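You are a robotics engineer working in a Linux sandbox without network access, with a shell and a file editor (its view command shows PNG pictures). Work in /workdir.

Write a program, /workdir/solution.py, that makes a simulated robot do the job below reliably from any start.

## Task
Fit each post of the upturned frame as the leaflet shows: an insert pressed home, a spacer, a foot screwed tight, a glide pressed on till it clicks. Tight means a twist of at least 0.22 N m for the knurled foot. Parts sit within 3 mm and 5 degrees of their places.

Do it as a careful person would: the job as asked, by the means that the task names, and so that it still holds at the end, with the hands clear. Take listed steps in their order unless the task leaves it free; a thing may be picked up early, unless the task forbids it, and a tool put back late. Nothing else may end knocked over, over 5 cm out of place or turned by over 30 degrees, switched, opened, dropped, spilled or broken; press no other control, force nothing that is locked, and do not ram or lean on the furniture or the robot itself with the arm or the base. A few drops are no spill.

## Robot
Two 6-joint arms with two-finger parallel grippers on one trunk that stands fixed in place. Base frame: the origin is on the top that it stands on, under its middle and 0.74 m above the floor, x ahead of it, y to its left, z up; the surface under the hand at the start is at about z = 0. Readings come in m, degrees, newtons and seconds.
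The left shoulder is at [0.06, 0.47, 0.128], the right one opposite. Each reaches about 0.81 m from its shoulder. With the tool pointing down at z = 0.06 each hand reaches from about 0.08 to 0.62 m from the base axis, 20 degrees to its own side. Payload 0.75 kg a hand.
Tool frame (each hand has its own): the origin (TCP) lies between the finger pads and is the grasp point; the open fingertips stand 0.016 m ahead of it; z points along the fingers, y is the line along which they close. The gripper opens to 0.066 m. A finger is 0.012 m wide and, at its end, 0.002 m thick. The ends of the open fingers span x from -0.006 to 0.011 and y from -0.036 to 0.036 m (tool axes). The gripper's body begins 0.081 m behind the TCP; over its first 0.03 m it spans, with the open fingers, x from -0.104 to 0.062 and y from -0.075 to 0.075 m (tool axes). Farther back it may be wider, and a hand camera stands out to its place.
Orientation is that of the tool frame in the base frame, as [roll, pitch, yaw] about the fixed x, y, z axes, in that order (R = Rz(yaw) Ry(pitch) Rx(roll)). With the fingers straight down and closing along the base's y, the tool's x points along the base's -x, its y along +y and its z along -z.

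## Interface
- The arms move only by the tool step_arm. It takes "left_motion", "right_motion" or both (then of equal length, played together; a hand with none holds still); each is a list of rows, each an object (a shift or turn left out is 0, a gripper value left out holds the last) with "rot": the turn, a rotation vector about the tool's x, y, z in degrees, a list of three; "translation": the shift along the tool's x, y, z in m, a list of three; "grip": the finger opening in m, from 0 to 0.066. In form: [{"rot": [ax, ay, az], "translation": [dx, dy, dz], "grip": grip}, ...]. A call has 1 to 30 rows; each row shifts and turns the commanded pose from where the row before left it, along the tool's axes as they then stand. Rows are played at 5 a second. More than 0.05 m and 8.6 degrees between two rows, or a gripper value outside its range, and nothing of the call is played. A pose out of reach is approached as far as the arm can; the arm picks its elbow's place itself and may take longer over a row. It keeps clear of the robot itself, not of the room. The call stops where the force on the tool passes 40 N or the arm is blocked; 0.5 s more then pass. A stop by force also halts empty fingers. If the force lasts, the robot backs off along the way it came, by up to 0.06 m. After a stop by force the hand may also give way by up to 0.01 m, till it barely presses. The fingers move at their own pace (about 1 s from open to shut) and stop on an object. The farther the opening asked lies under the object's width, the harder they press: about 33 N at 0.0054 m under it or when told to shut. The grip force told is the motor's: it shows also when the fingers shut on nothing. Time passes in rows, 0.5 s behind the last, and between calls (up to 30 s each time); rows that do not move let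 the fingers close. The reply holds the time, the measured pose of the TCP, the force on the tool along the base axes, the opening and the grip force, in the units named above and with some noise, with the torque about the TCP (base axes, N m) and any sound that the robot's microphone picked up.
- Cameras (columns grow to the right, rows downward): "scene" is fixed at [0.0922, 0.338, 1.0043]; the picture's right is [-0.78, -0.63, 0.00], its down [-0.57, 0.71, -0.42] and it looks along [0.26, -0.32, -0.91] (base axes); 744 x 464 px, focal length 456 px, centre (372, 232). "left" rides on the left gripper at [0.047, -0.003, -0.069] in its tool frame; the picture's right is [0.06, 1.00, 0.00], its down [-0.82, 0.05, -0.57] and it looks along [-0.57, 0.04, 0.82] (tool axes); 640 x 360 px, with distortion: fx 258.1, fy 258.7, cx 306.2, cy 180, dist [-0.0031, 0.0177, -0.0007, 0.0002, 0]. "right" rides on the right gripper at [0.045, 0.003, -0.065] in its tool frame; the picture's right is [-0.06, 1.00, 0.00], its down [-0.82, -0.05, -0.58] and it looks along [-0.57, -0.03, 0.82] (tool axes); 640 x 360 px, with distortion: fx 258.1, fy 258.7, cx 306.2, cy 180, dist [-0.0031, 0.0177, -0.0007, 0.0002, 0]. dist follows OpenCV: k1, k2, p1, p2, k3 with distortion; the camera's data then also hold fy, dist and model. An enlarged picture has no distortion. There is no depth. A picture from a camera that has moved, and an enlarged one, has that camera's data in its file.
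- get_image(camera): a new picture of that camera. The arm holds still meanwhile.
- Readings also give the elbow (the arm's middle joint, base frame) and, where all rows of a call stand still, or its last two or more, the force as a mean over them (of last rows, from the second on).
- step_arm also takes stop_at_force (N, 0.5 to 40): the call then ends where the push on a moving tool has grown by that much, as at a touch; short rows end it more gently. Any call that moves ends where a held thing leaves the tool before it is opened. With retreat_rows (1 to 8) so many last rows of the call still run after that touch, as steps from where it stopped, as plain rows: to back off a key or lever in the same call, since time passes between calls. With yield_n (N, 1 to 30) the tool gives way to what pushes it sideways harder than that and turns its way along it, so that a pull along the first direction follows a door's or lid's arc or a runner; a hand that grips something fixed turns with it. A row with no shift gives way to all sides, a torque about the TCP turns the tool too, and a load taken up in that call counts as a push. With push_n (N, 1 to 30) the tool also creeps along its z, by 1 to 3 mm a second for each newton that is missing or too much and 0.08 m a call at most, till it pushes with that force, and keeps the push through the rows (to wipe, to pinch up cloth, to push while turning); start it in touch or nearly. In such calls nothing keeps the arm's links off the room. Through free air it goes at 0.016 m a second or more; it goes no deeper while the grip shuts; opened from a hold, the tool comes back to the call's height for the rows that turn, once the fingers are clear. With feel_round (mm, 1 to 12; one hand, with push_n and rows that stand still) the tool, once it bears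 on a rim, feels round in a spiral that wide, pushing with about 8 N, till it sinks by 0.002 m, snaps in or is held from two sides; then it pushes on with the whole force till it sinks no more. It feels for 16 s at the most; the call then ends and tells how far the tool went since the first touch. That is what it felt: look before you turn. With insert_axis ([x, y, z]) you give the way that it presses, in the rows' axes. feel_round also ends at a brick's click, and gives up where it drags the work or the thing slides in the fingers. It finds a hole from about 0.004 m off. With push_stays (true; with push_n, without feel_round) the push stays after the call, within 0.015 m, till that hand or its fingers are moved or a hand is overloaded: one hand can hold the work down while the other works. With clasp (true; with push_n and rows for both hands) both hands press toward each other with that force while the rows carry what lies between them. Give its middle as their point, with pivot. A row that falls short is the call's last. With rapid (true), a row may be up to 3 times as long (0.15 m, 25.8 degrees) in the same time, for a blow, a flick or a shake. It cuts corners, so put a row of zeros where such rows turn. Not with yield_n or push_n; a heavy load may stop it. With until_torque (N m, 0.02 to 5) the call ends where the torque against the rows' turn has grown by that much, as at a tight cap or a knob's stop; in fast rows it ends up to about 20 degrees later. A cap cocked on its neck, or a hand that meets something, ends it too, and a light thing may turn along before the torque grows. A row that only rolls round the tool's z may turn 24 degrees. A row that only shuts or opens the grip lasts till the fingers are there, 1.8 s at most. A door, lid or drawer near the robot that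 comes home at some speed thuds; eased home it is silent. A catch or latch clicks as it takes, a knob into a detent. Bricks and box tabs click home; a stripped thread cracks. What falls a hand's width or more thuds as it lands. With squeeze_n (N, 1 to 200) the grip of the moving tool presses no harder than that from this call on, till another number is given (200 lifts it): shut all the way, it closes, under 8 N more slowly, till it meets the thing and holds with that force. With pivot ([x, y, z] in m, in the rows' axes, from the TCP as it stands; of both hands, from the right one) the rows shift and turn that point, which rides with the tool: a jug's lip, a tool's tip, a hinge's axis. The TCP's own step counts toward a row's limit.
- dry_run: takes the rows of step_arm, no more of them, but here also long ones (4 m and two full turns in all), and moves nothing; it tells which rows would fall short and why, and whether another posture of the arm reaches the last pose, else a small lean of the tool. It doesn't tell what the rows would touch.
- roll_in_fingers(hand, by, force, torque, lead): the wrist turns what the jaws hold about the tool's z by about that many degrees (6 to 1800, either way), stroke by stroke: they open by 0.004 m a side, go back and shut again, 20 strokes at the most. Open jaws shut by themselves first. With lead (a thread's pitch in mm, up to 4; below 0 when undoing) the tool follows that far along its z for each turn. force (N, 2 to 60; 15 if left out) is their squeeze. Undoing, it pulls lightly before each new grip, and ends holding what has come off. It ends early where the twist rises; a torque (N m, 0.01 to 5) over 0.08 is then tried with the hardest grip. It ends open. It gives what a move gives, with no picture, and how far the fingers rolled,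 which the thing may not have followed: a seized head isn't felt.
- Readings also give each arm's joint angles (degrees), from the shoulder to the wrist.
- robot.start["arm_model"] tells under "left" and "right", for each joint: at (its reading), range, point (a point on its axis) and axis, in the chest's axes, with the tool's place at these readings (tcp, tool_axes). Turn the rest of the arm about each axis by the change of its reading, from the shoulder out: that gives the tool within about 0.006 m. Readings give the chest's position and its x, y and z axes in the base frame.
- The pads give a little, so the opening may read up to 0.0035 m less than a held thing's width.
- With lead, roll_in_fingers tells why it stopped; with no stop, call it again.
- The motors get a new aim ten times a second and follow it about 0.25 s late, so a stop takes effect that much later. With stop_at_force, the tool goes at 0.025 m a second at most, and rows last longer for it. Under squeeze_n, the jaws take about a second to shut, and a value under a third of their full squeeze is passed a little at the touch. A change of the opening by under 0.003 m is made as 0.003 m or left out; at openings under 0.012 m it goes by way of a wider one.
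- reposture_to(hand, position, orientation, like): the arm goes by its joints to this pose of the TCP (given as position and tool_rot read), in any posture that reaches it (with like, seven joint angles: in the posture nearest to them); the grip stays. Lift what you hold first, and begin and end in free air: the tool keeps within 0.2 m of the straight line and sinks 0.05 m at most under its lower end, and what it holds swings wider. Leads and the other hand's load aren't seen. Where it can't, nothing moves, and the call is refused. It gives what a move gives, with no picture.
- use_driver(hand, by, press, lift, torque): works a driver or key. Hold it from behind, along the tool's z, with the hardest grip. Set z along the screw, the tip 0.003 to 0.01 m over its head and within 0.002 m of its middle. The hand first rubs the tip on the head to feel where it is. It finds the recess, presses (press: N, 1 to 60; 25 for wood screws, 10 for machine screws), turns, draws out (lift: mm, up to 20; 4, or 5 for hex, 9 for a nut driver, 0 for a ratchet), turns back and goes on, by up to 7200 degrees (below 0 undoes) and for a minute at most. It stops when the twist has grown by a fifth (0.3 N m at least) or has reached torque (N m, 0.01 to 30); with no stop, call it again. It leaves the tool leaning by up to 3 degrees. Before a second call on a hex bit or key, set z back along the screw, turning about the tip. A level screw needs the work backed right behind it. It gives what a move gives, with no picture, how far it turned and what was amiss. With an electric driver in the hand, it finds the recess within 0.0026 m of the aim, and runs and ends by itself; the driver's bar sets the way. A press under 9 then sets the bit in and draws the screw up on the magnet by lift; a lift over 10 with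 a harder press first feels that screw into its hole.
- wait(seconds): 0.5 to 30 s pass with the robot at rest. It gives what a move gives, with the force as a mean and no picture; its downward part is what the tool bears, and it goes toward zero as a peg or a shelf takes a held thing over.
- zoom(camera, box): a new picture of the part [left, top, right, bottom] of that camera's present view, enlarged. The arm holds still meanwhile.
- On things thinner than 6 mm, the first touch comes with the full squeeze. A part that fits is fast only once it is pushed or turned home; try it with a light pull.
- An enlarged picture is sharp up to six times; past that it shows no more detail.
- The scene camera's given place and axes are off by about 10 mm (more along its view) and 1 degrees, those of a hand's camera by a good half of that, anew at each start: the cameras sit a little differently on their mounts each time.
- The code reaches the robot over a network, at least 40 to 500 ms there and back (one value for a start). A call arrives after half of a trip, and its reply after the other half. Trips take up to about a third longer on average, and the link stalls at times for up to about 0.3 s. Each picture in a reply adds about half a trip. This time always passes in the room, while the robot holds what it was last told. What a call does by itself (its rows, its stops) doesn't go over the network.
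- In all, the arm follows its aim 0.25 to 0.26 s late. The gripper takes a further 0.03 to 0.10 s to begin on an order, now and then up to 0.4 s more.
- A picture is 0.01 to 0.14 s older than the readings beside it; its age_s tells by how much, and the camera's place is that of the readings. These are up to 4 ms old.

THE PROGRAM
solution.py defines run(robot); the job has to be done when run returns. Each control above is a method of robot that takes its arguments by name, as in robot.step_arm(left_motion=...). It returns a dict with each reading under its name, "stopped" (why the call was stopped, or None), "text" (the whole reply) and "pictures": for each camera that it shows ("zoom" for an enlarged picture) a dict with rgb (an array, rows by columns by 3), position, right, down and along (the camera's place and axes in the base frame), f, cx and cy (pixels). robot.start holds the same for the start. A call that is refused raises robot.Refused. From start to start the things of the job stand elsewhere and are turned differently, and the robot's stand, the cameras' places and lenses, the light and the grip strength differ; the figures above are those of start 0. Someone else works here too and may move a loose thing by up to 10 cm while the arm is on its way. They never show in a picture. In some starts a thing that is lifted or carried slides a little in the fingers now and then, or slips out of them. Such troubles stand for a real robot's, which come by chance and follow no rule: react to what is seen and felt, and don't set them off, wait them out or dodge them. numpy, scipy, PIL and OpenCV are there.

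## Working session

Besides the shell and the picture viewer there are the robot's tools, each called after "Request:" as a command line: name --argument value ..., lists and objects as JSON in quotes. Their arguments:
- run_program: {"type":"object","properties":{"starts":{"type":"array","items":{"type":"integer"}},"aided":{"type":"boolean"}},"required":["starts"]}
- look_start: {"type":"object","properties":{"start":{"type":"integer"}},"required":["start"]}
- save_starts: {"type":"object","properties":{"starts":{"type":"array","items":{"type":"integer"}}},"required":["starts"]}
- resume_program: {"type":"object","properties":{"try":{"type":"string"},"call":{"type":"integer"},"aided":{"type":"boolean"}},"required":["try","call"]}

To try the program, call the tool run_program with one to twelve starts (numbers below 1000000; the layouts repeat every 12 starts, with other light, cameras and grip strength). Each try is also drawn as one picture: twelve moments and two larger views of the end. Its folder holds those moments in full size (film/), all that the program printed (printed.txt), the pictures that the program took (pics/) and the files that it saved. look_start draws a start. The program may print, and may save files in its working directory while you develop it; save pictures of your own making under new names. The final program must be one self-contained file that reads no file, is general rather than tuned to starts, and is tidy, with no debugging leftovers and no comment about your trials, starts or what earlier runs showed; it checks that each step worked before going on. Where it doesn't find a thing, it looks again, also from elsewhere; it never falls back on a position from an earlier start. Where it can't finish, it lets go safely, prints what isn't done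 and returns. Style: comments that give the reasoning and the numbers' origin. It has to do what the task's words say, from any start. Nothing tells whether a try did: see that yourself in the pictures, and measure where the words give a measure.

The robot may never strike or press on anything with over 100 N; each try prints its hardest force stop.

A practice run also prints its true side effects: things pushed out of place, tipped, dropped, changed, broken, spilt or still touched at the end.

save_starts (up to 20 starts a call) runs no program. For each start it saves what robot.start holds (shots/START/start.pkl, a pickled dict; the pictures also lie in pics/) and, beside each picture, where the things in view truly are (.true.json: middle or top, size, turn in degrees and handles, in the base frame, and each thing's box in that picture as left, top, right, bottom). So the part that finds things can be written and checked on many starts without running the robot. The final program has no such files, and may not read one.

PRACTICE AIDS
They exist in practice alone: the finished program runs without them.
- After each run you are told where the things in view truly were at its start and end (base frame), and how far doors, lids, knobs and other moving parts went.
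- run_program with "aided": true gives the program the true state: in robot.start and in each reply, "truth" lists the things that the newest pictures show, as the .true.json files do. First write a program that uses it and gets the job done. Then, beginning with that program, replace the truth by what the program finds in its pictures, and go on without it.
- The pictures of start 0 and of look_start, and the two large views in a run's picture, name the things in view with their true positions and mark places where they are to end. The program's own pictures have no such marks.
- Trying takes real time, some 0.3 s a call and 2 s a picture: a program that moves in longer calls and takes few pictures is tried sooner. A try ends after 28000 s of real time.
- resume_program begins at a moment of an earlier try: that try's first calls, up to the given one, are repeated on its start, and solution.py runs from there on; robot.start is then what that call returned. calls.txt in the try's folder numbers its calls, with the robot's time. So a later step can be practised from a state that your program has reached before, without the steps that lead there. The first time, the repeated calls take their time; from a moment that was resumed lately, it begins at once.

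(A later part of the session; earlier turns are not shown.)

```bash
cd /workdir/dev/src; cat 65_parts*
```

```text
# ---------------------------------------------------------------------------
# Finding parts
# ---------------------------------------------------------------------------

def greyness(view):
    _, red, yellow = np.moveaxis(shades(view), 2, 0)
    return ramp(np.maximum(red, yellow), 0.7, 0.45)


def looks_plastic(view):
    return greyness(view) * ramp(shades(view)[..., 0], 0.85, 0.7)


def looks_steel(view):
    return greyness(view) * ramp(shades(view)[..., 0], 0.55, 0.7)


def looks_brass(view):
    brightness, red, yellow = np.moveaxis(shades(view), 2, 0)
    # Where it mirrors the lamp it is overexposed, and loses its redness first.
    return np.maximum(ramp(yellow, 1.25, 1.5) * ramp(red / np.maximum(yellow, 0.1), 1.2, 0.95),
                      ramp(brightness, 1.2, 1.4) * ramp(yellow - red, 0.2, 0.5))


def looks_red(view):
    return ramp(shades(view)[..., 1], 2.0, 2.8) * ramp(shades(view)[..., 0], 0.2, 0.35)


class Kind:
    """A sort of part; lengths in mm, from its lower end.

    It is held with `squeeze` newtons by a band that is `width` across and lies between two
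    heights. A part can slide by up to 9 mm in the fingers, so their tips go down as far as `tips`.
    `leans` are the angles (degrees) by which its axis can rest off the vertical, the usual one
    first. Once fitted it stands at `seat` above the table. It starts to engage `travel` above
    that, and goes down freely until it is `proud` above it. Fingers that are shut on it meet what
    it goes onto at the height `ledge` above the table.
    """

    def __init__(self, name, shape, colour, width, band, tips, leans, seat, travel, proud, ledge, squeeze=200):
        self.name, self.shape, self.colour, self.round = name, shape, colour, shape is not INSERT
        self.width, self.tips, self.squeeze = width * MM, tips * MM, squeeze
        self.seat, self.travel, self.proud, self.ledge = seat * MM, travel * MM, proud * MM, ledge * MM
        self.middle = np.array([0, 0, np.mean(band) * MM])
        self.skin = np.vstack([place(solid.at, solid.ring(end, 2 * MM)[0])
                               for solid in shape.solids for end in solid.ends])
        self.height, self.leans = self.skin[:, 2].max(), np.array(leans) * DEG

    def resting(self, spot, angle, azimuth):
        """Its pose on a level floor, with the middle of its band over a spot on it."""
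        attitude = turn_z(azimuth) @ turn_y(angle) @ shift(*-self.middle)
        return shift(*spot - place(attitude, self.skin)[:, 2].min() * UP) @ attitude

    def azimuths(self, angle):
        if abs(np.sin(angle)) > 0.1:
            return np.arange(0, 360, 15) * DEG
        return [0] if self.round else np.arange(0, 90, 10) * DEG


INSERTS = Kind("insert", INSERT, looks_plastic, width=38, band=(20, 29), tips=12, leans=(0, 180, 82),
               seat=100, travel=20, proud=1, ledge=120)
SPACERS = Kind("spacer", SPACER, looks_brass, width=26, band=(0, 12), tips=2.5, leans=(0, 90),
               seat=126, travel=3, proud=0, ledge=129)
FEET = Kind("foot", FOOT, looks_steel, width=42, band=(22, 34), tips=21, leans=(0, 180, 54, 94),
            seat=120, travel=18, proud=6, ledge=129)
GLIDES = Kind("glide", GLIDE, looks_red, width=38.6, band=(0, 12), tips=2.5, leans=(0, 180, 90),
              seat=154, travel=6, proud=1, ledge=154, squeeze=5)
KINDS = [INSERTS, SPACERS, FEET, GLIDES]


class Part(Thing):
    """A part of some kind at a pose; a loose one rests at the height `floor`."""

    def __init__(self, kind, at, floor=0.0):
        super().__init__(kind.shape, at)
        self.kind, self.floor, self.failed_grasps = kind, floor, 0

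    @property
    def middle(self):
        return place(self.pose, self.kind.middle)


def sight(view, thing, about, near, far, blockers=(), good=0.92):
    """Fit a thing that should be within the spread `near` of its pose, but may be within `far`."""
    best = Fit([view], thing, near, about, blockers, windows=(6, 4, 2.5, 2, 1.5))
    if best.quality > good:
        return best
    # A fit finds edges only some pixels off, so it is also started from the best of many guesses.
    guesses = np.random.default_rng(0).normal(size=(4000, 6)) * far
    moves = np.tile(np.eye(4), (len(guesses), 1, 1))
    moves[:, :3, :3], moves[:, :3, 3] = Rotation.from_rotvec(guesses[:, 3:]).as_matrix(), guesses[:, :3]
    moves = about @ moves @ inverse(about)
    bar = best.quality + 0.08
    for move in moves[np.argsort(-Edges(view, thing, blockers, spacing=5).agreement(moves))[:5]]:
        fit = Fit([view], thing, far, about, blockers, start=move @ thing.pose)
        if fit.quality > bar and fit.count > best.count / 2:
            best, bar = fit, fit.quality
    return best


def colour_match(view, kind, at, blockers=(), contrast=1.0):
    """The share of the kind's colour within a part's outline, less `contrast` times that round it."""
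    corners = view.project(place(at, kind.skin))
    low, high = np.maximum(corners.min(axis=0) - 6, 0), np.minimum(corners.max(axis=0) + 6, view.size - 1)
    if np.any(high <= low):
        return 0.0
    pixels = np.stack(np.meshgrid(*np.linspace(low, high, 30).T), -1).reshape(-1, 2)
    rays, back = view.rays(pixels), inverse(at)
    depths = kind.shape.entry(place(back, view.eye), rays @ back[:3, :3].T)
    inside, rating = np.isfinite(depths), sample(kind.colour(view), pixels)
    outer = rating[~inside & view.shows(view.on_level(pixels, 0), blockers)]
    hits, rays = view.eye + rays[inside] * depths[inside, None], unit(rays[inside])
    telling = view.shows(hits, blockers)
    if kind is FEET:
        # Where the polished steel mirrors the table, it has the table's colour.
        gap = Thing(FOOT, at).gap
        normals = unit(np.transpose([gap(hits + step) - gap(hits - step) for step in np.eye(3) * 0.3 * MM]))
        telling &= rays[:, 2] - 2 * (rays * normals).sum(axis=1) * normals[:, 2] > -0.1
    inner = rating[inside][telling]
    return inner.sum() / max(len(inner), 20) - contrast * outer.sum() / max(len(outer), 20)


def blobs(room, view, kind):
    """Spots of the area over which the view shows a patch of the kind's colour and about its size."""
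    blockers = room.tall_things()
    # Only brass and red stand out against the frame, and only those parts can lie on its rails.
    colourful = kind in (SPACERS, GLIDES)
    hidden = view.silhouette(room.leaflet + room.fitted if colourful else blockers)
    mask = ((kind.colour(view) > 0.5) & (hidden == 0)).astype(np.uint8)
    _, _, stats, centres = cv2.connectedComponentsWithStats(cv2.morphologyEx(mask, cv2.MORPH_CLOSE, np.ones((3, 3))))
    if len(centres) < 2:
        return
    for floor, bearers in (0, None), (BLOCK_TOP, room.blocks), (RAIL_TOP, [room.frame] * colourful):
        middles = view.on_level(centres[1:], floor + kind.middle[2])
        spots = level(floor, middles[:, :2])
        ranges = np.linalg.norm(middles - view.eye, axis=1)
        sizes = np.sqrt(stats[1:, cv2.CC_STAT_AREA]) * ranges / view.focal[0] / kind.width
        keep = (ranges < 0.6) & (sizes > 0.4) & (sizes < 2.2) & view.shows(middles, blockers)
        for axis, (low, high) in enumerate((AREA_X, AREA_Y)):
            keep &= (spots[:, axis] > low) & (spots[:, axis] < high)
        yield from (spot for spot in spots[keep] if not floor or any(thing.gap(spot) < 8 * MM for thing in bearers))


def nearest_views(views, kind, spot, blockers):
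    """The three nearest views that show most of a part at this spot."""
    skin = place(kind.resting(spot, 0, 0), kind.skin[::8])
    views = sorted((view for view in views if np.linalg.norm(view.eye - spot) < 0.6),
                   key=lambda view: np.linalg.norm(view.eye - spot))
    return list(itertools.islice((view for view in views if view.shows(skin, blockers).mean() > 0.7), 3))


def find_part(room, views, kind, spot, radius=14 * MM, contrast=1.0):
    """The part of a kind that rests near a spot, however it lies; None if there is none."""
    blockers = room.tall_things()
    step = 1.5 * np.linalg.norm(views[0].eye - spot) / views[0].focal[0]
    steps = np.arange(-radius, radius + step / 2, step)
    moves = np.array([shift(x, y) for x in steps for y in steps])
    # The share of edges found and the colour match add up to 1.35 and more for real parts, and to
    # 1.1 at most for tubes, print and shadows.
    best, best_score = None, 1.2
    for angle in kind.leans:
        guesses = []
        for azimuth in kind.azimuths(angle):
            guess = Part(kind, kind.resting(spot, angle, azimuth))
            edges = [Edges(view, guess, blockers) for view in views]
            scores = sum(each.agreement(moves) for each in edges) / (sum(len(each.points) for each in edges) + 10)
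            guesses.append((scores.max(), moves[scores.argmax()] @ guess.pose))
        for _, at in sorted(guesses, key=lambda guess: -guess[0])[:3]:
            # A foot in a hole of the block stands 4 mm above the table and may lean by 5 degrees.
            slack = 3 if kind is FEET else 1
            fit = Fit(views, Part(kind, at), spread((5, 5, slack), (slack, slack, 10)),
                      shift(*place(at, kind.middle)), blockers)
            part = Part(kind, fit.pose, spot[2])
            borne = abs(room.floor(part.middle) - part.floor) < 8 * MM or kind is FEET and angle == part.floor == 0
            score = fit.quality + np.mean([colour_match(view, kind, fit.pose, blockers, contrast) for view in views])
            # Upside down, a glide shows all that it does upright, and the rim of its hollow as well.
            score += 0.2 * (kind is GLIDES and np.cos(angle) < -0.9)
            if borne and score > best_score:
                best, best_score = part, score
                best.score = score #D
        if best_score > 1.5 and kind in (INSERTS, SPACERS):
            break
    return best


def find_parts(room, kind, new_views, views, count):
    """Add up to so many parts of a kind that new views show to the room's loose things."""
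    blockers = room.tall_things()

    def is_free(point, things):
        return all(thing.gap(point) > 8 * MM for thing in things)

    spots = []
    for spot in (spot for view in new_views for spot in blobs(room, view, kind)):
        if is_free(spot + 10 * MM * UP, room.robot + blockers + room.loose):
            near = nearest_views(views, kind, spot, blockers)
            matches = [colour_match(view, kind, kind.resting(spot, 0, 0), blockers) for view in near]
            if near and np.mean(matches) > 0.15:
                # The table is the likeliest place.
                spots.append((np.mean(matches) - 0.2 * (spot[2] > 0), spot, near))
    tried = []
    for _, spot, near in sorted(spots, key=lambda entry: -entry[0]):
        if (count > 0 and all(np.linalg.norm(spot - other) > 15 * MM for other in tried)
                and is_free(spot + kind.middle, room.loose)):
            tried.append(spot)
            part = find_part(room, near, kind, spot)
            if part and is_free(part.middle, room.loose):
                room.loose.append(part)
                count -= 1
```

```bash
cd /workdir/dev/src; cat 70_hands*
```

```text
# ---------------------------------------------------------------------------
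# Taking and carrying parts
# ---------------------------------------------------------------------------

TIP_CORNERS = FINGERTIP + np.array([[5.5, 0, 0], [-5.5, 0, 0]]) * MM
STEEPEST = 52 * DEG      # tilted more, the hand's camera would meet the table
PLAY = 22 * MM           # how much wider than a part the fingers open round it
TIGHT_PLAY = 11 * MM     # the same where there is little room
# Angles between the fingers and a part's axis: those at which it can be stood upright, with the
# camera above or below, and those at which it has to be handed over first.
STANDING_HOLDS = np.array([0, 10, 20, 30, 40, 50, -20]) * DEG
LEANING_HOLDS = np.array([-35, -50]) * DEG
HANDING_HOLDS = np.array([180, -160, -140, 160, 110, -110, 130, -125, 90, -90]) * DEG
ALL_HOLDS = np.arange(-180, 180, 5) * DEG


def hold_for(kind, angle, deeper=0.0):
    """A part's pose in the tool frame if the fingers come at its band so far off its axis."""
    tool = turn_y(np.pi - angle)
    tip = kind.middle + max(5 * MM, kind.middle[2] - kind.tips) * tool[:3, 2]
    if np.cos(angle) > 0.1:
        tip[2] = max(tip[2], kind.tips + TIP_CORNERS[:, 0].std() * abs(np.sin(angle)))
    return inverse(shift(*tip - deeper * UP) @ tool @ shift(*-FINGERTIP))


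class Load:
    """A part in a hand; `hold` is its pose in the tool frame."""

    def __init__(self, arm, kind, hold):
        self.arm, self.kind, self.hold, self.width = arm, kind, hold, kind.width

    @property
    def lean(self):
        """How it can be put down: upright if it is held from above, else as suits the fingers best."""
        angle = np.pi - lean(self.hold)
        return 0 if angle < STEEPEST else min(self.kind.leans, key=lambda resting: abs(resting - angle))

    def part(self, tool=None):
        part = Part(self.kind, (self.arm.tool if tool is None else tool) @ self.hold)
        if self.kind is GLIDES:
            part.shape = glide_shape(min(self.arm.opening, self.kind.width) / MM)
        return part

    def spheres(self):
        rim = place(self.hold, self.kind.skin[::6])
        return np.c_[rim, np.full(len(rim), 1 * MM)]

    def is_held(self):
        # The pads give, so the opening reads up to 3.5 mm under the width.
        return -6 * MM < self.arm.opening - self.width < 2 * MM

    def sight(self):
        """Look, and correct the hold: the part can slide and pitch between the pads. Gives the view."""
        if not self.is_held():
            raise Trouble(f"the {self.kind.name} has slipped out of the fingers")
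        view = self.arm.look()
        tool = self.arm.tool_at(view.joints)
        fit = sight(view, self.part(tool), tool @ shift(*FINGERTIP),
                    spread((1.5, 1, 1.5), (1.5, 1.5, 2)), spread((4, 0.7, 5), (1, 8, 1)))
        about=tool@shift(*FINGERTIP); P('  load',self.arm.link.robot.n,round(fit.quality,2),fit.count,(to_vector(inverse(about)@fit.pose@inverse(tool@self.hold)@about)*[1e3,1e3,1e3,57,57,57]).round(1)) #D
        if fit.quality > 0.5:
            self.hold = inverse(tool) @ fit.pose
        return view


class Way:
    """A tool pose that has a part at its place, and the joint angles to look at that place from."""

    def __init__(self, arm, hold, tool, look, cost, play=PLAY):
        self.arm, self.hold, self.tool, self.look, self.cost, self.play = arm, hold, tool, look, cost, play


def look_joints(arm, tool, height):
    """Joint angles back along the fingers, from which the camera sees the place of a tool pose."""
    # An empty hand has it in mid picture; a load has to be moved out of the line of sight.
    aside = -15 * MM if arm.load else 5 * MM
    pivot = shift(*tool[:3, 3]) @ turn_z(heading(tool[:3, 3] - arm.shoulder))
    for swing in np.array([0, 8, 16]) * DEG:
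        joints = arm.joints_for(pivot @ turn_y(-swing) @ inverse(pivot) @ tool @ shift(aside, 0, -height))
        if joints is not None:
            return joints
    return None


def headroom(tool, floor):
    """By how much a tool pose has to be raised for the fingertips to stay above a height."""
    return max(0, floor - place(tool, TIP_CORNERS)[:, 2].min())


def tool_for(at, hold, spin):
    """The tool pose that has a part at a pose, spun about its axis; the fingertips stay off the table."""
    tool = at @ turn_z(spin) @ inverse(hold)
    return shift(z=headroom(tool, 2.5 * MM)) @ tool


def nearest_tool(kind, at, hold, near):
    """Of the tool poses that have a part at a pose, the one most like another."""
    spins = np.arange(0, 360, 1 if kind.round else 90) * DEG
    return tool_for(at, hold, max(spins, key=lambda spin: np.trace(
        (at @ turn_z(spin) @ inverse(hold))[:3, :3].T @ near[:3, :3])))


def best_way(room, arm, kind, at, hold, ignore=(), cramped=False):
    """The best way in which an arm can come down to have a part at a pose, or None.

    Where it is cramped, the search is finer, the fingers open less, and half the margin has to do.
    """
    step, play, least_gap = (5, TIGHT_PLAY, -BODY_MARGIN / 2) if cramped else (15, PLAY, 2 * MM)
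    options = []
    for spin in np.arange(0, 360, step if kind.round else 90) * DEG:
        tool = tool_for(at, hold, spin)
        if abs(tool[2, 1]) < np.sin(12 * DEG) and -tool[2, 2] > np.cos(STEEPEST):
            path = [arm.joints_for(tool), arm.joints_for(shift(z=kind.travel + 12 * MM) @ tool)]
            if path[0] is not None and path[1] is not None:
                path.append(look_joints(arm, tool, kind.travel + 55 * MM))
                if path[2] is not None and np.abs(np.diff(path, axis=0)).max() < 40 * DEG:
                    options.append((tool, path))
    if not options:
        return None
    gaps = room.clearance(arm, [joints for _, path in options for joints in path],
                          kind.width + play, ignore).reshape(-1, 3).min(axis=1)
    # Room to spare counts most; then steep fingers, an unrolled forearm and a bent elbow, which
    # keep the arm exact. Places where the fingers have met something before count against a way.
    found = [Way(arm, hold, tool, path[2],
                 max(0, 18 - gap / MM) + (np.pi - lean(tool)) / DEG / 5 + abs(path[0][3]) / DEG / 6
                 + abs(path[0][5]) / DEG / 40 + max(0, 30 - path[1][2] / DEG) / 2
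                 + sum(40 * (tool[:3, 1] @ other[:3, 1]) ** 2 for other in room.balked if distance(tool, other) < 30 * MM),
                 play)
             for (tool, path), gap in zip(options, gaps) if gap > least_gap]
    return min(found, key=lambda way: way.cost, default=None)


def ways_by_hold(room, kind, at, angles, ignore=(), cramped=False):
    """The best way for each arm and angle of hold that has one."""
    found = {(arm, angle): best_way(room, arm, kind, at, hold_for(kind, angle), ignore, cramped)
             for arm in room.arms for angle in angles}
    return {key: way for key, way in found.items() if way}


def is_allowed(room, way, opening):
    """Near its own body, the robot has to be asked whether it will take a way."""
    arm = way.arm
    if min(thing.gap(way.tool[:3, 3]) for thing in room.robot) > 80 * MM:
        return True
    return arm.is_allowed([way.look, arm.solve_true(shift(z=-2 * MM) @ way.tool, way.look)], opening)


def ways_to_take(room, part):
    """Ways to take a loose part by arm and angle of hold, of the most convenient sort."""
    ignore = [part] + room.blocks * bool(room.floor(part.middle))
    if part.failed_grasps < 3:
        for angles in STANDING_HOLDS, LEANING_HOLDS, HANDING_HOLDS, ALL_HOLDS:
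            ways = ways_by_hold(room, part.kind, part.pose, angles, ignore, cramped=angles is ALL_HOLDS)
            keys = sorted(ways, key=lambda key: ways[key].cost)[:2 * len(STANDING_HOLDS)]
            ways = {key: ways[key] for key in keys if is_allowed(room, ways[key], part.kind.width + ways[key].play)}
            if ways:
                return ways
    return {}


def grasp(arm, part, squeeze=None, any_width=False):
    """Shut the fingers on a part that lies between them; the pads centre it and set it square."""
    kind, seen = part.kind, inverse(arm.tool) @ part.pose
    x, _, z = place(seen, kind.middle)
    load = Load(arm, kind, shift(x, 0, z) @ turn_y(np.arctan2(seen[0, 2], seen[2, 2])) @ shift(*-kind.middle))
    arm.grip(0, squeeze_n=squeeze or kind.squeeze)
    P('  gripped',arm.opening,arm.reading('finger_force')) #D
    if any_width:
        load.width = max(arm.opening + 2 * MM, 10 * MM)
    if not load.is_held():
        raise Trouble(f"the fingers closed to {arm.opening / MM:.0f} mm, not on the {kind.name}")
    return load


def release(arm, way):
    """Open the fingers, and rise clear of the part to where it can be seen."""
    width, arm.load = arm.load.width, None
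    arm.grip(min(width + way.play, OPEN))
    arm.go(shift(z=25 * MM) @ arm.tool_at(arm.goal))
    arm.follow([way.look], 0.6)


def pick_up(way, part, tool, any_width=False):
    """From the way's look, come down to a tool pose, grip a part there and lift it."""
    arm, above = way.arm, shift(z=part.kind.travel + 12 * MM) @ tool
    arm.go(above, pace=0.6)
    arm.come_down_to(tool, 1.3 * MM)
    arm.load = grasp(arm, part, any_width=any_width)
    arm.go(above, pace=0.3)
    arm.follow([way.look], 0.6)
    return arm.load


def look_closely(room, way, part, radius=14 * MM):
    """Go to the way's look and correct a loose part's pose; someone may have moved it."""
    room.travel(way.arm, way.look)
    seen = find_part(room, [way.arm.look()], part.kind, level(part.floor, part.middle[:2]), radius, contrast=0.2)
    room.lost_at = part.middle
    if seen is None:
        room.loose.remove(part)
        raise Trouble(f"the {part.kind.name} is no longer where it was")
    P(' take',way.arm.link.robot.n,part.kind.name,way.arm.side,(part.middle*1e3).round(),round((np.pi-lean(way.hold))/DEG),round(way.cost),round(way.play*1e3),round(seen.score,2),((seen.middle-part.middle)*1e3).round(1),round(lean(seen.pose)/DEG,1)) #D
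    part.pose = seen.pose


def has_strayed(way, tool, angle):
    """Whether a corrected tool pose is turned too far from a way's, or is at the end of a joint."""
    turned = np.abs(to_vector(inverse(way.tool) @ tool)[3:]).max()
    return turned > angle or way.arm.joints_for(tool, spare=3 * DEG) is None


def take(room, way, part):
    """Look at a loose part from near by, and pick it up."""
    arm, kind = way.arm, part.kind
    arm.grip(kind.width + way.play)
    part.failed_grasps += 1
    room.balked.append(way.tool)
    look_closely(room, way, part)
    tool = nearest_tool(kind, part.pose, way.hold, way.tool)
    if has_strayed(way, tool, 15 * DEG) or distance(way.tool, tool) > 8 * MM:
        room.balked.pop()
        raise Trouble(f"the {kind.name} lies differently now")
    try:
        return pick_up(way, part, tool)
    finally:
        # Once the fingers have held it, it is no longer there, whatever has happened since.
        if arm.load:
            room.balked.pop()
            room.loose.remove(part)


def way_to_nudge(room, part):
    """A way to set the shut fingertips on or behind a part, and a stroke that gains it room."""
    kind, random = part.kind, np.random.default_rng(len(room.balked))
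    others = [thing for thing in room.robot + room.everything() if thing is not part]
    skin = place(part.pose, kind.skin)
    top = skin[skin[:, 2] > skin[:, 2].max() - 1 * MM].mean(axis=0)
    has_hole = kind in (INSERTS, SPACERS) and abs(part.pose[2, 2]) > 0.9

    def rate(numbers):
        direction, azimuth, tilt, roll, on_top, side = numbers
        arm, along = room.arms[int(side > 0)], turn_z(direction)[:3, 0]
        stroke, behind = 30 * MM * along, ((part.middle - skin) @ along).max() + 8 * MM
        tip = top if on_top > 0 else [*(part.middle - behind * along)[:2], part.floor + 6 * MM]
        tool = shift(*tip) @ tool_attitude(azimuth, tilt) @ turn_x(roll) @ shift(*-FINGERTIP)
        if arm.joints_for(tool) is None or lean(tool) < np.pi - STEEPEST:
            return None
        path = [arm.joints_for(move @ tool) for move in (shift(z=25 * MM), np.eye(4), shift(*stroke))]
        path.append(look_joints(arm, tool, 60 * MM))
        if any(joints is None for joints in path) or np.abs(np.diff(path, axis=0)).max() > 40 * DEG:
            return None
        gaps = np.min([thing.gap(part.middle + np.outer(np.linspace(0, 1, 5), stroke)) for thing in others], axis=0)
        if gaps[1:].min() < min(gaps[0], kind.width) - 1 * MM:
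            return None
        # The hand's room counts more than the part's gain. A tip on top takes it along for sure only
        # if it hooks into a hole.
        room_left = room.clearance(arm, path, 0, [part]).min()
        cost = (3 * max(0, 12 - room_left / MM) - (min(gaps[-1], 60 * MM) - min(gaps[0], 60 * MM)) / MM
                + 15 * (on_top > 0 and not has_hole)
                + sum(10 for other in room.balked if np.abs(other - tool).max() < 0.15))
        return Way(arm, np.eye(4), tool, path[3], cost), stroke, room_left, numbers

    # Ways are drawn at random, and then again and again round the best so far.
    found, drawn = [], random.uniform(-1, 1, (2500, 6)) * [np.pi, np.pi, 45 * DEG, 30 * DEG, 1, 1]
    for _ in range(4):
        found = sorted(found + list(filter(None, map(rate, drawn))), key=lambda entry: entry[0].cost)
        drawn = [numbers + random.normal(size=6) * [12, 12, 6, 6, 0, 0] * DEG
                 for *_, numbers in found[:30] for _ in range(8)]
    for way, stroke, room_left, _ in found[:300:6]:
        if room_left > 2 * MM and is_allowed(room, way, 0):
            return way, stroke
    return None, None


def nudge(room, part):
    """Shift a part that the fingers cannot get round to where there is more room."""
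    way, stroke = way_to_nudge(room, part)
    if way is None:
        # It is looked for afresh, in case it lies otherwise than it seemed.
        room.loose.remove(part)
        room.lost_at = part.middle
        raise Trouble(f"no hand can get at the {part.kind.name}")
    arm, before = way.arm, part.middle
    room.balked.append(way.tool)
    arm.grip(0, squeeze_n=15)
    look_closely(room, way, part)
    tool = shift(*(part.middle - before)[:2]) @ way.tool
    P(' nudge',arm.link.robot.n,round(way.cost),((place(tool,FINGERTIP)-part.middle)*1e3).round(),(stroke*1e3).round(),round(lean(tool)/DEG)) #D
    arm.go(shift(z=25 * MM) @ tool, pace=0.6)
    arm.come_down_to(shift(z=4 * MM) @ tool, 1 * MM)
    arm.sink_to(shift(z=-2 * MM) @ tool)
    arm.go(shift(*stroke) @ arm.tool_at(arm.goal), pace=0.1, stop_at_force=20)
    arm.back_off()
    part.pose, part.failed_grasps = shift(*0.7 * stroke) @ part.pose, 0
    look_closely(room, way, part, radius=28 * MM)


def hand_spheres(tool, opening):
    spheres = np.vstack([finger_spheres(opening), HAND_BODY])
    return place(tool, spheres[:, :3]), spheres[:, 3]


def meeting(room, load, taker):
    """Where two hands can meet with their fingers crossed: joint angles of the giver, and a way for the taker."""
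    kind, giver, hold = load.kind, load.arm, hold_for(load.kind, 0)
    options = []
    for x, spin, cross in itertools.product((0.28, 0.36), np.arange(0, 360, 15) * DEG, (1, -1)):
        # The part is held high between the arms, with its upper end towards the taker.
        at = shift(x, 0, 0.34) @ turn_x(-np.sign(taker.shoulder[1]) * np.pi / 2) @ turn_z(spin) @ shift(*-kind.middle)
        giving = at @ inverse(load.hold)
        taking = at @ turn_z(heading(load.hold[1, :2]) + (1 + cross) * np.pi / 2) @ inverse(hold)
        postures = [giver.joints_for(giving), taker.joints_for(taking), look_joints(taker, taking, 60 * MM)]
        if all(joints is not None for joints in postures) and np.abs(postures[1] - postures[2]).max() < 40 * DEG:
            (first, first_radii), (second, second_radii) = (hand_spheres(tool, kind.width + PLAY) for tool in (giving, taking))
            gap = min((np.linalg.norm(first[:, None] - second, axis=2) - first_radii[:, None] - second_radii).min(),
                      *room.clearance(giver, postures[:1], OPEN), *room.clearance(taker, postures[1:], OPEN))
            cost = max(0, 15 - gap / MM) + sum(abs(joints[3]) + abs(joints[5]) for joints in postures) / DEG / 60
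            if gap > 2 * MM:
                options.append((postures[0], Way(taker, hold, taking, postures[2], cost)))
    if not options:
        raise Trouble(f"the hands cannot meet to turn the {kind.name} over")
    return min(options, key=lambda option: option[1].cost)


def hand_over(room, load):
    """Pass a part that is held from below or from the side to the other hand, which takes it from above."""
    kind, giver = load.kind, load.arm
    taker = room.arms[1 - room.arms.index(giver)]
    joints, way = meeting(room, load, taker)
    room.travel(giver, joints)
    taker.grip(kind.width + PLAY)
    room.move(taker, way.look)
    load.sight()
    part = load.part()
    # Each arm's errors were measured with the hand pointing down; here they are larger.
    fit = sight(taker.look(), part, part.pose @ shift(*kind.middle),
                spread((3, 3, 3), (2, 2, 3)), spread((7, 7, 4), (2, 2, 3)))
    P('  meet',taker.link.robot.n,round(way.cost),round(fit.quality,2),(to_vector(inverse(part.pose)@fit.pose)*[1e3,1e3,1e3,57,57,57]).round(1),(joints/DEG).round(),(way.look/DEG).round()) #D
    if fit.quality < 0.55:
        raise Trouble(f"the {taker.side} camera does not make out the {kind.name} in the other hand")
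    part.pose = fit.pose
    tool = nearest_tool(kind, part.pose, way.hold, way.tool)
    try:
        taker.go(tool @ shift(z=-25 * MM))
        taker.come_down_to(tool, 1.3 * MM, back=-tool[:3, 2])
        taker.load, giver.load = grasp(taker, part), None
    finally:
        # Whichever hand is empty now lets go and draws straight back.
        empty = taker if giver.load else giver
        empty.grip(kind.width + PLAY)
        empty.go(empty.tool_at(empty.goal) @ shift(z=-70 * MM))
    room.park(giver)
    taker.load.sight()
    return taker.load
```

```bash
cd /workdir/dev/src; cat 80_job*
```

```text
# ---------------------------------------------------------------------------
# The job
# ---------------------------------------------------------------------------

PITCH = 1.5 * MM       # of the feet's M10 thread; 4 turns take up the 6 mm that a foot stands proud
OFF_CENTRE = 2.5 * MM  # a part that is seen farther from its post's axis has missed its place
STEPS = 100            # the most steps for one kind of part; 12 are needed, the rest are for setbacks
TIGHT = 0.35           # N m; 0.22 are asked for, and the joints' friction blurs the reading by 0.1


class Post:
    """One of the frame's posts and the kinds of part on it.

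    The newest part is `loose` until it has been seen to sit right and has been fastened. Till then
    it stands `proud` of its seat; `snapped` and `binds` tell what fastening it has shown so far.
    `worked` is the kind of part that may be fast on it, since it has been pressed or turned.
    """

    def __init__(self, room, at):
        self.room, self.at = room, at
        self.kinds, self.parts, self.worked = [], [], None
        self.settle()

    def settle(self):
        self.proud, self.loose, self.snapped, self.binds = 0.0, False, False, False

    def seat(self, kind):
        return self.room.frame.pose @ self.at @ shift(z=kind.seat)

    def heights(self):
        return [(kind, kind.seat + self.proud * (kind is self.kinds[-1])) for kind in self.kinds]

    def has(self, kind):
        return kind in self.kinds and not (kind is self.kinds[-1] and self.loose)

    def add(self, kind):
        self.kinds.append(kind)
        self.proud, self.loose = kind.proud, True
        self.parts.append(Part(kind, shift(z=self.proud) @ self.seat(kind)))
        self.room.fitted.append(self.parts[-1])

    def lose_top(self):
        self.room.lost_at = self.seat(self.kinds.pop())[:3, 3]
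        self.room.fitted.remove(self.parts.pop())
        self.settle()
        self.doubt_spacer()

    def doubt_spacer(self):
        """Nothing holds a spacer till its foot is on, so after a mishap it has to be looked at again."""
        self.loose |= self.kinds[-1:] == [SPACERS]


class Job:
    def __init__(self, robot):
        self.link = Link(robot)
        self.arms = [Arm(self.link, "left"), Arm(self.link, "right")]
        self.room = Room(self.arms)
        self.survey = Survey(self.room)
        self.posts = [Post(self.room, at) for at in POST_PLACES]
        self.troubled = self.frame_in_doubt = False
        self.steps_left = dict.fromkeys(KINDS, STEPS)

    # -- Keeping track of the frame

    def update_frame(self, at):
        self.room.frame.pose = at
        for post in self.posts:
            post.parts = [Part(kind, at @ post.at @ shift(z=height)) for kind, height in post.heights()]
        self.room.fitted = [part for post in self.posts for part in post.parts]

    def sight_post(self, view, post, blockers=()):
        """The foot of a post as a near view shows it, by the frame and what is fast on it."""
        shape, blockers = FRAME, list(blockers)
        for each in self.posts:
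            for (kind, height), part in zip(each.heights(), each.parts):
                # Until its foot is tight, a spacer can lie 2 mm aside on the rim of its recess.
                if each.has(FEET if kind is SPACERS else kind):
                    shape = shape.joined(kind.shape, each.at @ shift(z=height))
                else:
                    blockers.append(part)
        frame = self.room.frame.pose
        top = frame @ post.at @ shift(z=POST_TOP)
        fit = sight(view, Thing(shape, frame), top, spread((3, 3, 1), (0.3, 0.3, 1)),
                    spread((6, 6, 1), (0.3, 0.3, 2)), blockers, good=0.78)
        P('  post',self.link.robot.n,round(fit.quality,2),fit.count,(to_vector(inverse(top)@fit.pose@inverse(frame)@top)*[1e3,1e3,1e3,57,57,57]).round(1)) #D
        if fit.quality < 0.5:
            self.frame_in_doubt = True
            raise Trouble("the frame is not where it was")
        top = place(fit.pose @ post.at, [0, 0, POST_TOP])
        upright = shift(*top[:2]) @ turn_z(heading(fit.pose[:, 0]))
        self.update_frame(upright @ inverse(post.at))
        return shift(z=top[2] - POST_TOP) @ upright

    # -- Getting a part into the right hand

    def choose(self, kind, posts):
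        """The post to serve next, the way to take a part for it (None if there is none), and the part."""
        room = self.room
        parts = [part for part in room.loose if part.kind is kind]
        outs = [ways_by_hold(room, kind, post.seat(kind), STANDING_HOLDS, post.parts) for post in posts]
        ins = [ways_to_take(room, part) for part in parts]
        # A hold that does not suit the post means setting the part down once on the way.
        least = [min((way.cost for way in out.values()), default=0) for out in outs]
        plans = [[min(((way.cost + (out[key].cost if key in out else 50 + cheapest), way) for key, way in taking.items()),
                      key=lambda plan: plan[0], default=(1000, None)) for taking in ins]
                 for out, cheapest in zip(outs, least)]
        pairs = [pair for pair in zip(*linear_sum_assignment([[cost for cost, _ in row] for row in plans]))
                 if plans[pair[0]][pair[1]][1]]
        P(' choose',[[round(c) for c,_ in row] for row in plans],[round(min((w.cost for w in o.values()),default=-1)) for o in outs]) #D
        if not pairs:
            return None, None, parts[0]
        # The most awkward post comes first, while the others are still low.
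        row, column = max(pairs, key=lambda pair: least[pair[0]])
        return posts[row], plans[row][column][1], parts[column]

    def ferry_places(self, load, post):
        """Ways to put a load on the bare table, best where a hand that reaches the post can take it."""
        room, kind = self.room, load.kind
        onward = ways_by_hold(room, kind, post.seat(kind), STANDING_HOLDS, post.parts) if post else {}
        arms = [load.arm] + [min(onward.values(), key=lambda way: way.cost).arm] if onward else [load.arm]
        found, dead_end = [], 1000
        for spot in itertools.islice(self.survey.free_spots(arms), 40):
            for azimuth in kind.azimuths(load.lean)[::3]:
                at = kind.resting(spot, load.lean, azimuth)
                way = best_way(room, load.arm, kind, at, load.hold)
                if way:
                    costs = [out.cost + again.cost for (arm, _), out in onward.items()
                             for again in [best_way(room, arm, kind, at, out.hold)] if again]
                    found.append((way.cost + min(costs, default=dead_end if onward else 0), way, at))
            if sum(cost < dead_end for cost, _, _ in found) >= 8:
                break
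        return [(way, at) for _, way, at in sorted(found, key=lambda entry: entry[0])]

    def set_down(self, load, post=None):
        """Put a load down on a spot that a last look shows to be bare."""
        arm, kind, room, bad_spots = load.arm, load.kind, self.room, self.survey.bad_spots
        for way, at in self.ferry_places(load, post):
            spot = level(0, place(at, kind.middle)[:2])
            if any(np.linalg.norm(spot - other) < 20 * MM for other in bad_spots):
                continue
            bad_spots.append(spot)
            # From straight above, the load would hide the spot.
            looks = [look_joints(arm, way.tool @ shift(y=aside), 70 * MM) for aside in (55 * MM, -55 * MM)]
            room.travel(arm, next((joints for joints in looks if joints is not None and joints[2] > 28 * DEG
                                   and room.clearance(arm, [joints], OPEN, load=load)[0] > 10 * MM), way.look))
            view = load.sight()
            P('  spot',(at[:2,3]*1e3).round(),round(way.cost),round(clutter(view, spot, [load.part()]),3)) #D
            if clutter(view, spot, [load.part()]) < TIDY:
                break
        else:
            # What has barred those spots may have gone by the next try.
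            bad_spots.clear()
            raise Trouble(f"no place was found to set the {kind.name} down")
        tool = nearest_tool(kind, at, load.hold, way.tool)
        room.travel(arm, way.look)
        arm.go(shift(z=30 * MM) @ tool)
        arm.come_down_to(shift(z=3 * MM) @ tool, 1.3 * MM)
        arm.go(shift(z=-1.5 * MM) @ tool, pace=0.07)
        room.lost_at = bad_spots.pop()
        release(arm, way)
        part = find_part(room, [arm.look()], kind, spot, 25 * MM, contrast=0.2)
        if part is None:
            raise Trouble(f"the {kind.name} has not stayed where it was set down")
        P('  stood',((part.pose[:3,3]-at[:3,3])*1e3).round(1),round(lean(part.pose)/DEG,1)) #D
        room.loose.append(part)

    # -- Fitting

    def wiggle(self, arm):
        """Rub a held part round lightly in a spiral, out to 2 mm and back, so that it drops in."""
        centre = arm.tool_at(arm.goal)
        centre = shift(z=max(0, arm.miss(centre)[2] - 2.5 * MM)) @ centre
        angles = np.linspace(0, 8 * np.pi, 41)
        radii = 2 * MM * np.sin(angles / 8)
        arm.go(*[shift(radius * np.cos(angle), radius * np.sin(angle)) @ centre
                 for radius, angle in zip(radii, angles)])

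    def lower(self, load, way, post, strict):
        """Bring a load down into its place on a post, as far as it goes freely; tells if it went in."""
        arm, kind = load.arm, load.kind
        self.room.travel(arm, way.look)
        view = load.sight()
        seat = self.sight_post(view, post, [load.part()]) @ shift(z=kind.seat)
        tool = nearest_tool(kind, seat, load.hold, way.tool)
        if has_strayed(way, tool, 6 * DEG):
            return False
        arm.go(shift(z=kind.travel + 12 * MM) @ tool, pace=0.5)
        arm.come_down_to(shift(z=kind.travel + 2.5 * MM) @ tool, 0.5 * MM, tries=6, depth_counts=0.25)
        P('  over',self.link.robot.n,(arm.miss(tool)*1e3).round(1)) #D
        # Where the fingertips would meet the post first, the part falls the rest of the way.
        low = max(kind.proud, headroom(tool, kind.ledge + 0.5 * MM))
        self.link.heard = ""
        if not arm.sink_to(shift(z=low) @ tool):
            P('  in',(arm.miss(tool)*1e3).round(1),arm.reading('ft_force')) #D
            self.wiggle(arm)
            arm.sink_to(shift(z=low) @ tool)
        P('  down',round(low*1e3,1),(arm.miss(tool)*1e3).round(1),arm.reading('ft_force')) #D
        # A part that has missed its opening is still at the height where it should have engaged.
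        if strict and arm.miss(tool)[2] > (low + kind.travel) / 2:
            arm.back_off()
            return False
        return True

    def put_on(self, load, post):
        """Put a load onto a post; tells if that could be done as it is held."""
        arm, kind, room = load.arm, load.kind, self.room
        for attempt in range(3):
            way = best_way(room, arm, kind, post.seat(kind), load.hold, post.parts)
            if way is None:
                break
            try:
                # A spacer's recess has only 0.4 mm of play. If it stays on the rim, its foot seats it.
                went_in = self.lower(load, way, post, strict=kind is not SPACERS or attempt == 0)
            except Trouble:
                if load.is_held():
                    room.balked.append(way.tool)
                # This part may have slipped out onto the post, or have met one that did so before.
                if distance(arm.tool, post.seat(kind)) < 0.15:
                    post.add(kind)
                raise
            if went_in:
                post.add(kind)
                post.snapped = self.link.has_snapped()
                post.worked = kind if post.snapped else None
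                release(arm, way)
                return True
            room.balked.append(way.tool)
        post.doubt_spacer()
        return False

    def inspect(self, view, post):
        """A post's newest part as it lies there (None if it is not made out), and whether that is askew."""
        kind = post.kinds[-1]
        seat = self.sight_post(view, post) @ shift(z=kind.seat)
        part = Part(kind, shift(z=post.proud) @ seat)
        about = part.pose @ shift(*kind.middle)
        # One view cannot tell higher from nearer, except for a part that is centred on its post.
        fit = sight(view, part, about, spread((0.1, 0.1, 3), (0.3, 0.3, 0.5)), spread((0.1, 0.1, 6), (0.3, 0.3, 0.5)))
        free = sight(view, part, about, spread((2, 2, 2), (4, 4, 3)), spread((6, 6, 4), (12, 12, 10)))
        P('  top',self.link.robot.n,kind.name,*[(round(f.quality,2),round(colour_match(view, kind, f.pose, contrast=0),2),(np.r_[place(f.pose,kind.middle)-place(seat,kind.middle),lean(f.pose)/DEG*1e-3]*1e3).round(1).tolist()) for f in (fit,free)],tr(self.link.robot,post)) #D
        if free.quality > fit.quality + 0.15:
            fit = free
        part.pose = fit.pose
        offset = part.middle - place(seat, kind.middle)
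        # What lies under a missing part has like edges, but another colour. An insert is as dark as
        # its post, except for its brass bush.
        match = (1 - sample(darkness(view), view.project(place(part.pose, BUSH))).mean() if kind is INSERTS
                 else colour_match(view, kind, part.pose, contrast=0))
        P('  match',round(float(match),2)) #D
        if fit.quality < 0.5 or match < 0.55 or offset[2] < -6 * MM:
            return None, True
        post.proud = max(offset[2], 0)
        return part, np.linalg.norm(offset[:2]) > OFF_CENTRE or lean(part.pose) > 12 * DEG

    def attend(self, post):
        """Fasten the part that lies on a post; if it does not sit right, put it back on the table."""
        kind = post.kinds[-1]
        ways = ways_by_hold(self.room, kind, post.seat(kind), STANDING_HOLDS, post.parts)
        if not ways:
            raise Trouble(f"no hand can get at the {kind.name} on its post")
        way = min(ways.values(), key=lambda way: way.cost)
        way.arm.grip(kind.width + PLAY)
        self.room.travel(way.arm, way.look)
        part, askew = self.inspect(way.arm.look(), post)
        if askew or post.binds and kind is not FEET and post.proud > kind.proud + 3 * MM:
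            # On the table it is seen afresh; it may be upside down.
            self.set_down(self.take_back(post, way, part) if part else self.feel_for(post, way), post)
            return
        if kind is FEET:
            self.screw(post)
        elif kind is not SPACERS and not post.snapped:
            self.push_home(post, way, part)
        post.settle()

    def take_back(self, post, way, part):
        """Take a part that is seen to sit wrong off its post."""
        tool = shift(*part.middle - place(post.seat(part.kind), part.kind.middle)) @ way.tool
        self.room.balked.append(way.tool)
        try:
            return pick_up(way, part, shift(z=headroom(tool, part.kind.ledge + 2 * MM)) @ tool)
        finally:
            if way.arm.load:
                post.lose_top()

    def feel_for(self, post, way):
        """Take whatever lies on a post: a part that has toppled there is not made out, but can be felt."""
        part = Part(post.kinds[-1], post.seat(post.kinds[-1]))
        post.lose_top()
        if post.worked is part.kind:
            # Should it be there after all, a pull would lift the frame. It is next looked for from elsewhere.
            self.room.balked.append(way.tool)
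            raise Trouble(f"the {part.kind.name} is not seen on its post")
        top = max([POST_TOP] + [kind.seat + kind.height for kind in post.kinds])
        return pick_up(way, part, shift(z=headroom(way.tool, top + 4 * MM)) @ way.tool, any_width=True)

    def push_home(self, post, way, part):
        """Press a part from above with the fingertips, harder and harder, until it is heard to snap in."""
        arm, kind, post.worked = way.arm, part.kind, part.kind
        # So far apart, the tips bear on the floor of an insert's recess, either side of its thread.
        arm.grip(15 * MM)
        top = place(part.pose, [0, 0, kind.height - 3 * MM * (kind is INSERTS)])
        corners = place(way.tool, TIP_CORNERS)
        # Of tilted tips, only the lower corners touch.
        lowest = corners[:, 2].min()
        touch = np.average(corners, axis=0, weights=np.exp((lowest - corners[:, 2]) / (3 * MM)))
        tool = shift(*top - [*touch[:2], lowest]) @ way.tool
        arm.go(shift(z=25 * MM) @ tool)
        arm.come_down_to(shift(z=6 * MM) @ tool, 1 * MM)
        self.link.heard = ""
        arm.sink_to(shift(z=kind.proud - max(post.proud, kind.proud)) @ tool)
        for _ in range(10):
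            # Push fits take up to 25 N, the reading includes some friction, and the robot stops at 40 N.
            felt = np.linalg.norm(arm.reading("ft_force"))
            if self.link.has_snapped() or felt > 34:
                break
            # A joint that sticks and then slips makes the force jump, so the steps stay small.
            arm.press(arm.pressing + min(36 - felt, 6 if felt > 12 else 10))
            P('   press',round(arm.pressing),arm.reading('ft_force'),(arm.miss(arm.tool_at(arm.goal))*1e3).round(1)) #D
            if not arm.pressing:
                break
        arm.press(0)
        post.snapped = self.link.has_snapped()
        arm.back_off()
        arm.grip(kind.width + PLAY)
        arm.follow([way.look], 0.6)
        _, askew = self.inspect(arm.look(), post)
        # If it stays silent twice, it may have gone home earlier, which its height tells.
        if askew or not (post.snapped or post.binds and post.proud < kind.proud / 2):
            post.binds, post.snapped = True, False
            self.room.balked.append(way.tool)
            raise Trouble(f"the {kind.name} does not snap in")

    def sweep(self, post):
        """The arm, hold and range of spins (from the highest) for the best strokes round a foot."""
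        options, seat = [], post.seat(FEET)
        for arm, angle in itertools.product(self.arms, np.array([0, 12, 18, 24, 30, 38]) * DEG):
            # Upright, the foot's axis goes on the wrist's, so that no other joint has to move.
            hold = hold_for(FEET, angle, 2 * MM) if angle else shift(-FINGERTIP[0]) @ hold_for(FEET, 0, 3 * MM)
            run = []
            for spin in np.arange(360, -360, -10) * DEG:
                tool = tool_for(seat, hold, spin)
                low, high = arm.joints_for(tool), arm.joints_for(shift(z=FEET.proud + 8 * MM) @ tool)
                if (low is None or high is None or abs(low[3]) > 50 * DEG
                        or self.room.clearance(arm, [low], FEET.width + PLAY, post.parts)[0] < 8 * MM):
                    run = []
                    continue
                run = [(spin, low, high)] if run and np.abs(low - run[-1][1]).max() > 25 * DEG else run + [(spin, low, high)]
                # Upright, only the wrist turns. Tilted, the whole arm swings and strays from the circle.
                run = run[-10:] if angle else run[-19:]
                middle = run[len(run) // 2]
                look = look_joints(arm, tool_for(seat, hold, middle[0]), 70 * MM)
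                above = arm.joints_for(shift(z=FEET.proud + 20 * MM) @ tool_for(seat, hold, middle[0]), spare=4.5 * DEG)
                if len(run) > 4 and look is not None and above is not None:
                    cost = (200 / len(run) + angle / DEG / 4 + abs(middle[1][3]) / DEG / 3 + abs(middle[1][5]) / DEG / 40
                            + max(0, 30 - min(each[2][2] for each in run) / DEG) / 2)
                    options.append((Way(arm, hold, tool_for(seat, hold, middle[0]), look, cost), [each[0] for each in run]))
        if not options:
            raise Trouble("no hand can get round the foot to turn it")
        return min(options, key=lambda option: option[0].cost)

    def screw(self, post):
        """Turn a foot clockwise, stroke by stroke, until it twice resists with the torque asked for."""
        way, spins = self.sweep(post)
        arm, middle = way.arm, len(spins) // 2
        arm.grip(FEET.width + PLAY)
        self.room.travel(arm, way.look)
        foot, _ = self.inspect(arm.look(), post)
        # Where this view does not make the foot out, the one before it has.
        foot, post.worked = foot or post.parts[-1], FEET
        seat = shift(*foot.middle[:2], foot.pose[2, 3] - post.proud) @ pose(post.seat(FEET)[:3, :3])
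        P(' screw',arm.side,round((np.pi-lean(way.hold))/DEG),len(spins),round(way.cost)) #D

        def tool(index):
            return tool_for(shift(z=post.proud) @ seat, way.hold, spins[index])

        def swing(first, last, **options):
            arm.regain_aim()
            step = 1 if last > first else -1
            return arm.go(*map(tool, range(first, last + step, step)), **options)

        arm.go(shift(z=20 * MM) @ tool(middle))
        arm.come_down_to(tool(middle), 1 * MM)
        turned, resisted, reached = 0.0, 0, middle
        if post.binds:
            # A thread that has started askew is freed by turning it back.
            swing(reached, len(spins) - 1, pace=1.2)
            grasp(arm, post.parts[-1])
            swing(len(spins) - 1, 0, pace=0.6)
            arm.grip(FEET.width + PLAY)
            reached = 0
        while resisted < 2:
            if turned > 2 * np.pi * (FEET.proud / PITCH + 2):
                break
            swing(reached, 0, pace=1.2)
            P('   at',(arm.miss(tool(0))*1e3).round(1)) #D
            if np.linalg.norm(arm.miss(tool(0))[:2]) > 2.5 * MM:
                arm.come_down_to(tool(0), 1.5 * MM)
            # The stop comes 0.25 s late, so fast strokes get a grip that slips before a thread strips.
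            closing = resisted or 2 * np.pi * post.proud / PITCH < spins[0] - spins[-1] + 30 * DEG
            grasp(arm, post.parts[-1], None if closing else 15)
            before = arm.tool
            reply = swing(0, len(spins) - 1, pace=0.3 if closing else 1.0, until_torque=TIGHT)
            stroke = (heading(before[:, 1]) - heading(arm.tool[:, 1]) + np.pi / 2) % (2 * np.pi) - np.pi / 2
            P('   stroke',self.link.robot.n,round(stroke/DEG),round((turned+stroke)/DEG),(arm.miss(tool(-1))*1e3).round(1),arm.reading('ft_force'),arm.reading('torque')) #D
            arm.grip(FEET.width + PLAY)
            turned += stroke
            post.proud = max(post.proud - PITCH * stroke / (2 * np.pi), 0)
            reached = int(np.clip(stroke / (10 * DEG), 0, len(spins) - 1))
            resisted = 0 if not reply["stopped"] else resisted + 1 if stroke < 25 * DEG else 1
        swing(reached, middle, pace=1.2)
        arm.go(shift(z=20 * MM) @ tool(middle))
        arm.follow([way.look], 0.6)
        if self.inspect(arm.look(), post)[0] is None:
            raise Trouble("the foot is not seen on its post")
        post.binds = post.proud > 1.2 * MM
        if post.binds:
            raise Trouble(f"the foot stays {post.proud / MM:.1f} mm above its seat")
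        if resisted < 2:
            raise Trouble("the foot turns on without getting tight")

    # -- The order of work

    def step(self, kind, posts):
        """Do the next thing that brings the posts nearer to having their parts of a kind."""
        for post in posts:
            if kind in post.kinds:
                self.attend(post)
                return
        if not any(part.kind is kind for part in self.room.loose):
            self.survey.search(kind)
        post, way, part = self.choose(kind, posts)
        if way is None:
            nudge(self.room, part)
            return
        load = take(self.room, way, part)
        if load.lean:
            load = hand_over(self.room, load)
        if not self.put_on(load, post):
            self.set_down(load, post)

    def recover(self):
        """After trouble: get both hands empty and clear, and find the frame again if need be."""
        for arm in self.arms:
            if arm.load and not arm.load.is_held():
                self.room.lost_at, arm.load = arm.tool[:3, 3], None
            if not arm.parked:
                for post in self.posts:
                    if np.linalg.norm((arm.tool - post.seat(SPACERS))[:2, 3]) < 0.1 and arm.tool[2, 3] > POST_TOP:
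                        post.doubt_spacer()
                if not arm.load:
                    arm.grip(min(max(arm.opening + 8 * MM, 30 * MM), OPEN))
                arm.back_off()
        if self.frame_in_doubt:
            self.update_frame(self.survey.find_frame_again())
            self.frame_in_doubt = False
        for arm in self.arms:
            if arm.load:
                self.set_down(arm.load)
        self.troubled = False

    def next_task(self):
        """The earliest kind of part that some posts are ready for and still lack, and those posts."""
        for number, kind in enumerate(KINDS):
            posts = [post for post in self.posts if all(map(post.has, KINDS[:number])) and not post.has(kind)]
            if posts and self.steps_left[kind] > 0:
                return kind, posts
        return None

    def fit_all(self):
        """Work through the leaflet's steps, and go back to one whose part has come off again."""
        for kind, posts in iter(self.next_task, None):
            self.steps_left[kind] -= 1
            try:
                if self.troubled:
                    self.recover()
                else:
                    self.step(kind, posts)
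                    CK(self) #D
            except Trouble as trouble:
                print(f"Setback: {trouble}.")
                P('TROUBLE',self.link.robot.n,trouble) #D
                self.troubled = True
                if isinstance(trouble, NotFound):
                    # What is nowhere on the table may have landed on a post, so those are looked at.
                    self.steps_left[kind] -= STEPS // 5
                    for post in posts:
                        post.add(kind)

    def work(self):
        self.survey.explore()
        for kind in KINDS:
            find_parts(self.room, kind, self.survey.views, self.survey.views, 4)
        P(self.link.robot.n,'survey',len(self.survey.views),''.join(p.kind.name[0] for p in self.room.loose)); CK(self); ST0(self) #D
        self.fit_all()

    def finish(self):
        """Get both hands empty and clear, whatever has happened, and tell what is not done."""
        self.frame_in_doubt = False
        for action in [self.recover] * 2 + [functools.partial(self.room.park, arm) for arm in self.arms]:
            try:
                action()
            except Trouble as trouble:
                print(f"While clearing the hands: {trouble}.")
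        for number, post in enumerate(self.posts, 1):
            missing = [kind.name for kind in KINDS if not post.has(kind)]
            if missing:
                print(f"Not done on post {number}: {', '.join(missing)}.")


def run(robot):
    robot=Rec(robot) #D
    job = Job(robot)
    try:
        job.work()
    except Exception as trouble:
        print(f"Giving up: {trouble}.")
        P(traceback.format_exc()) #D
    job.finish()
    P('end',robot.n,job.link.readings.get('time'),round(time.time()-robot.t0),round(time.process_time()),__import__('resource').getrusage(0).ru_maxrss//1000) #D
```

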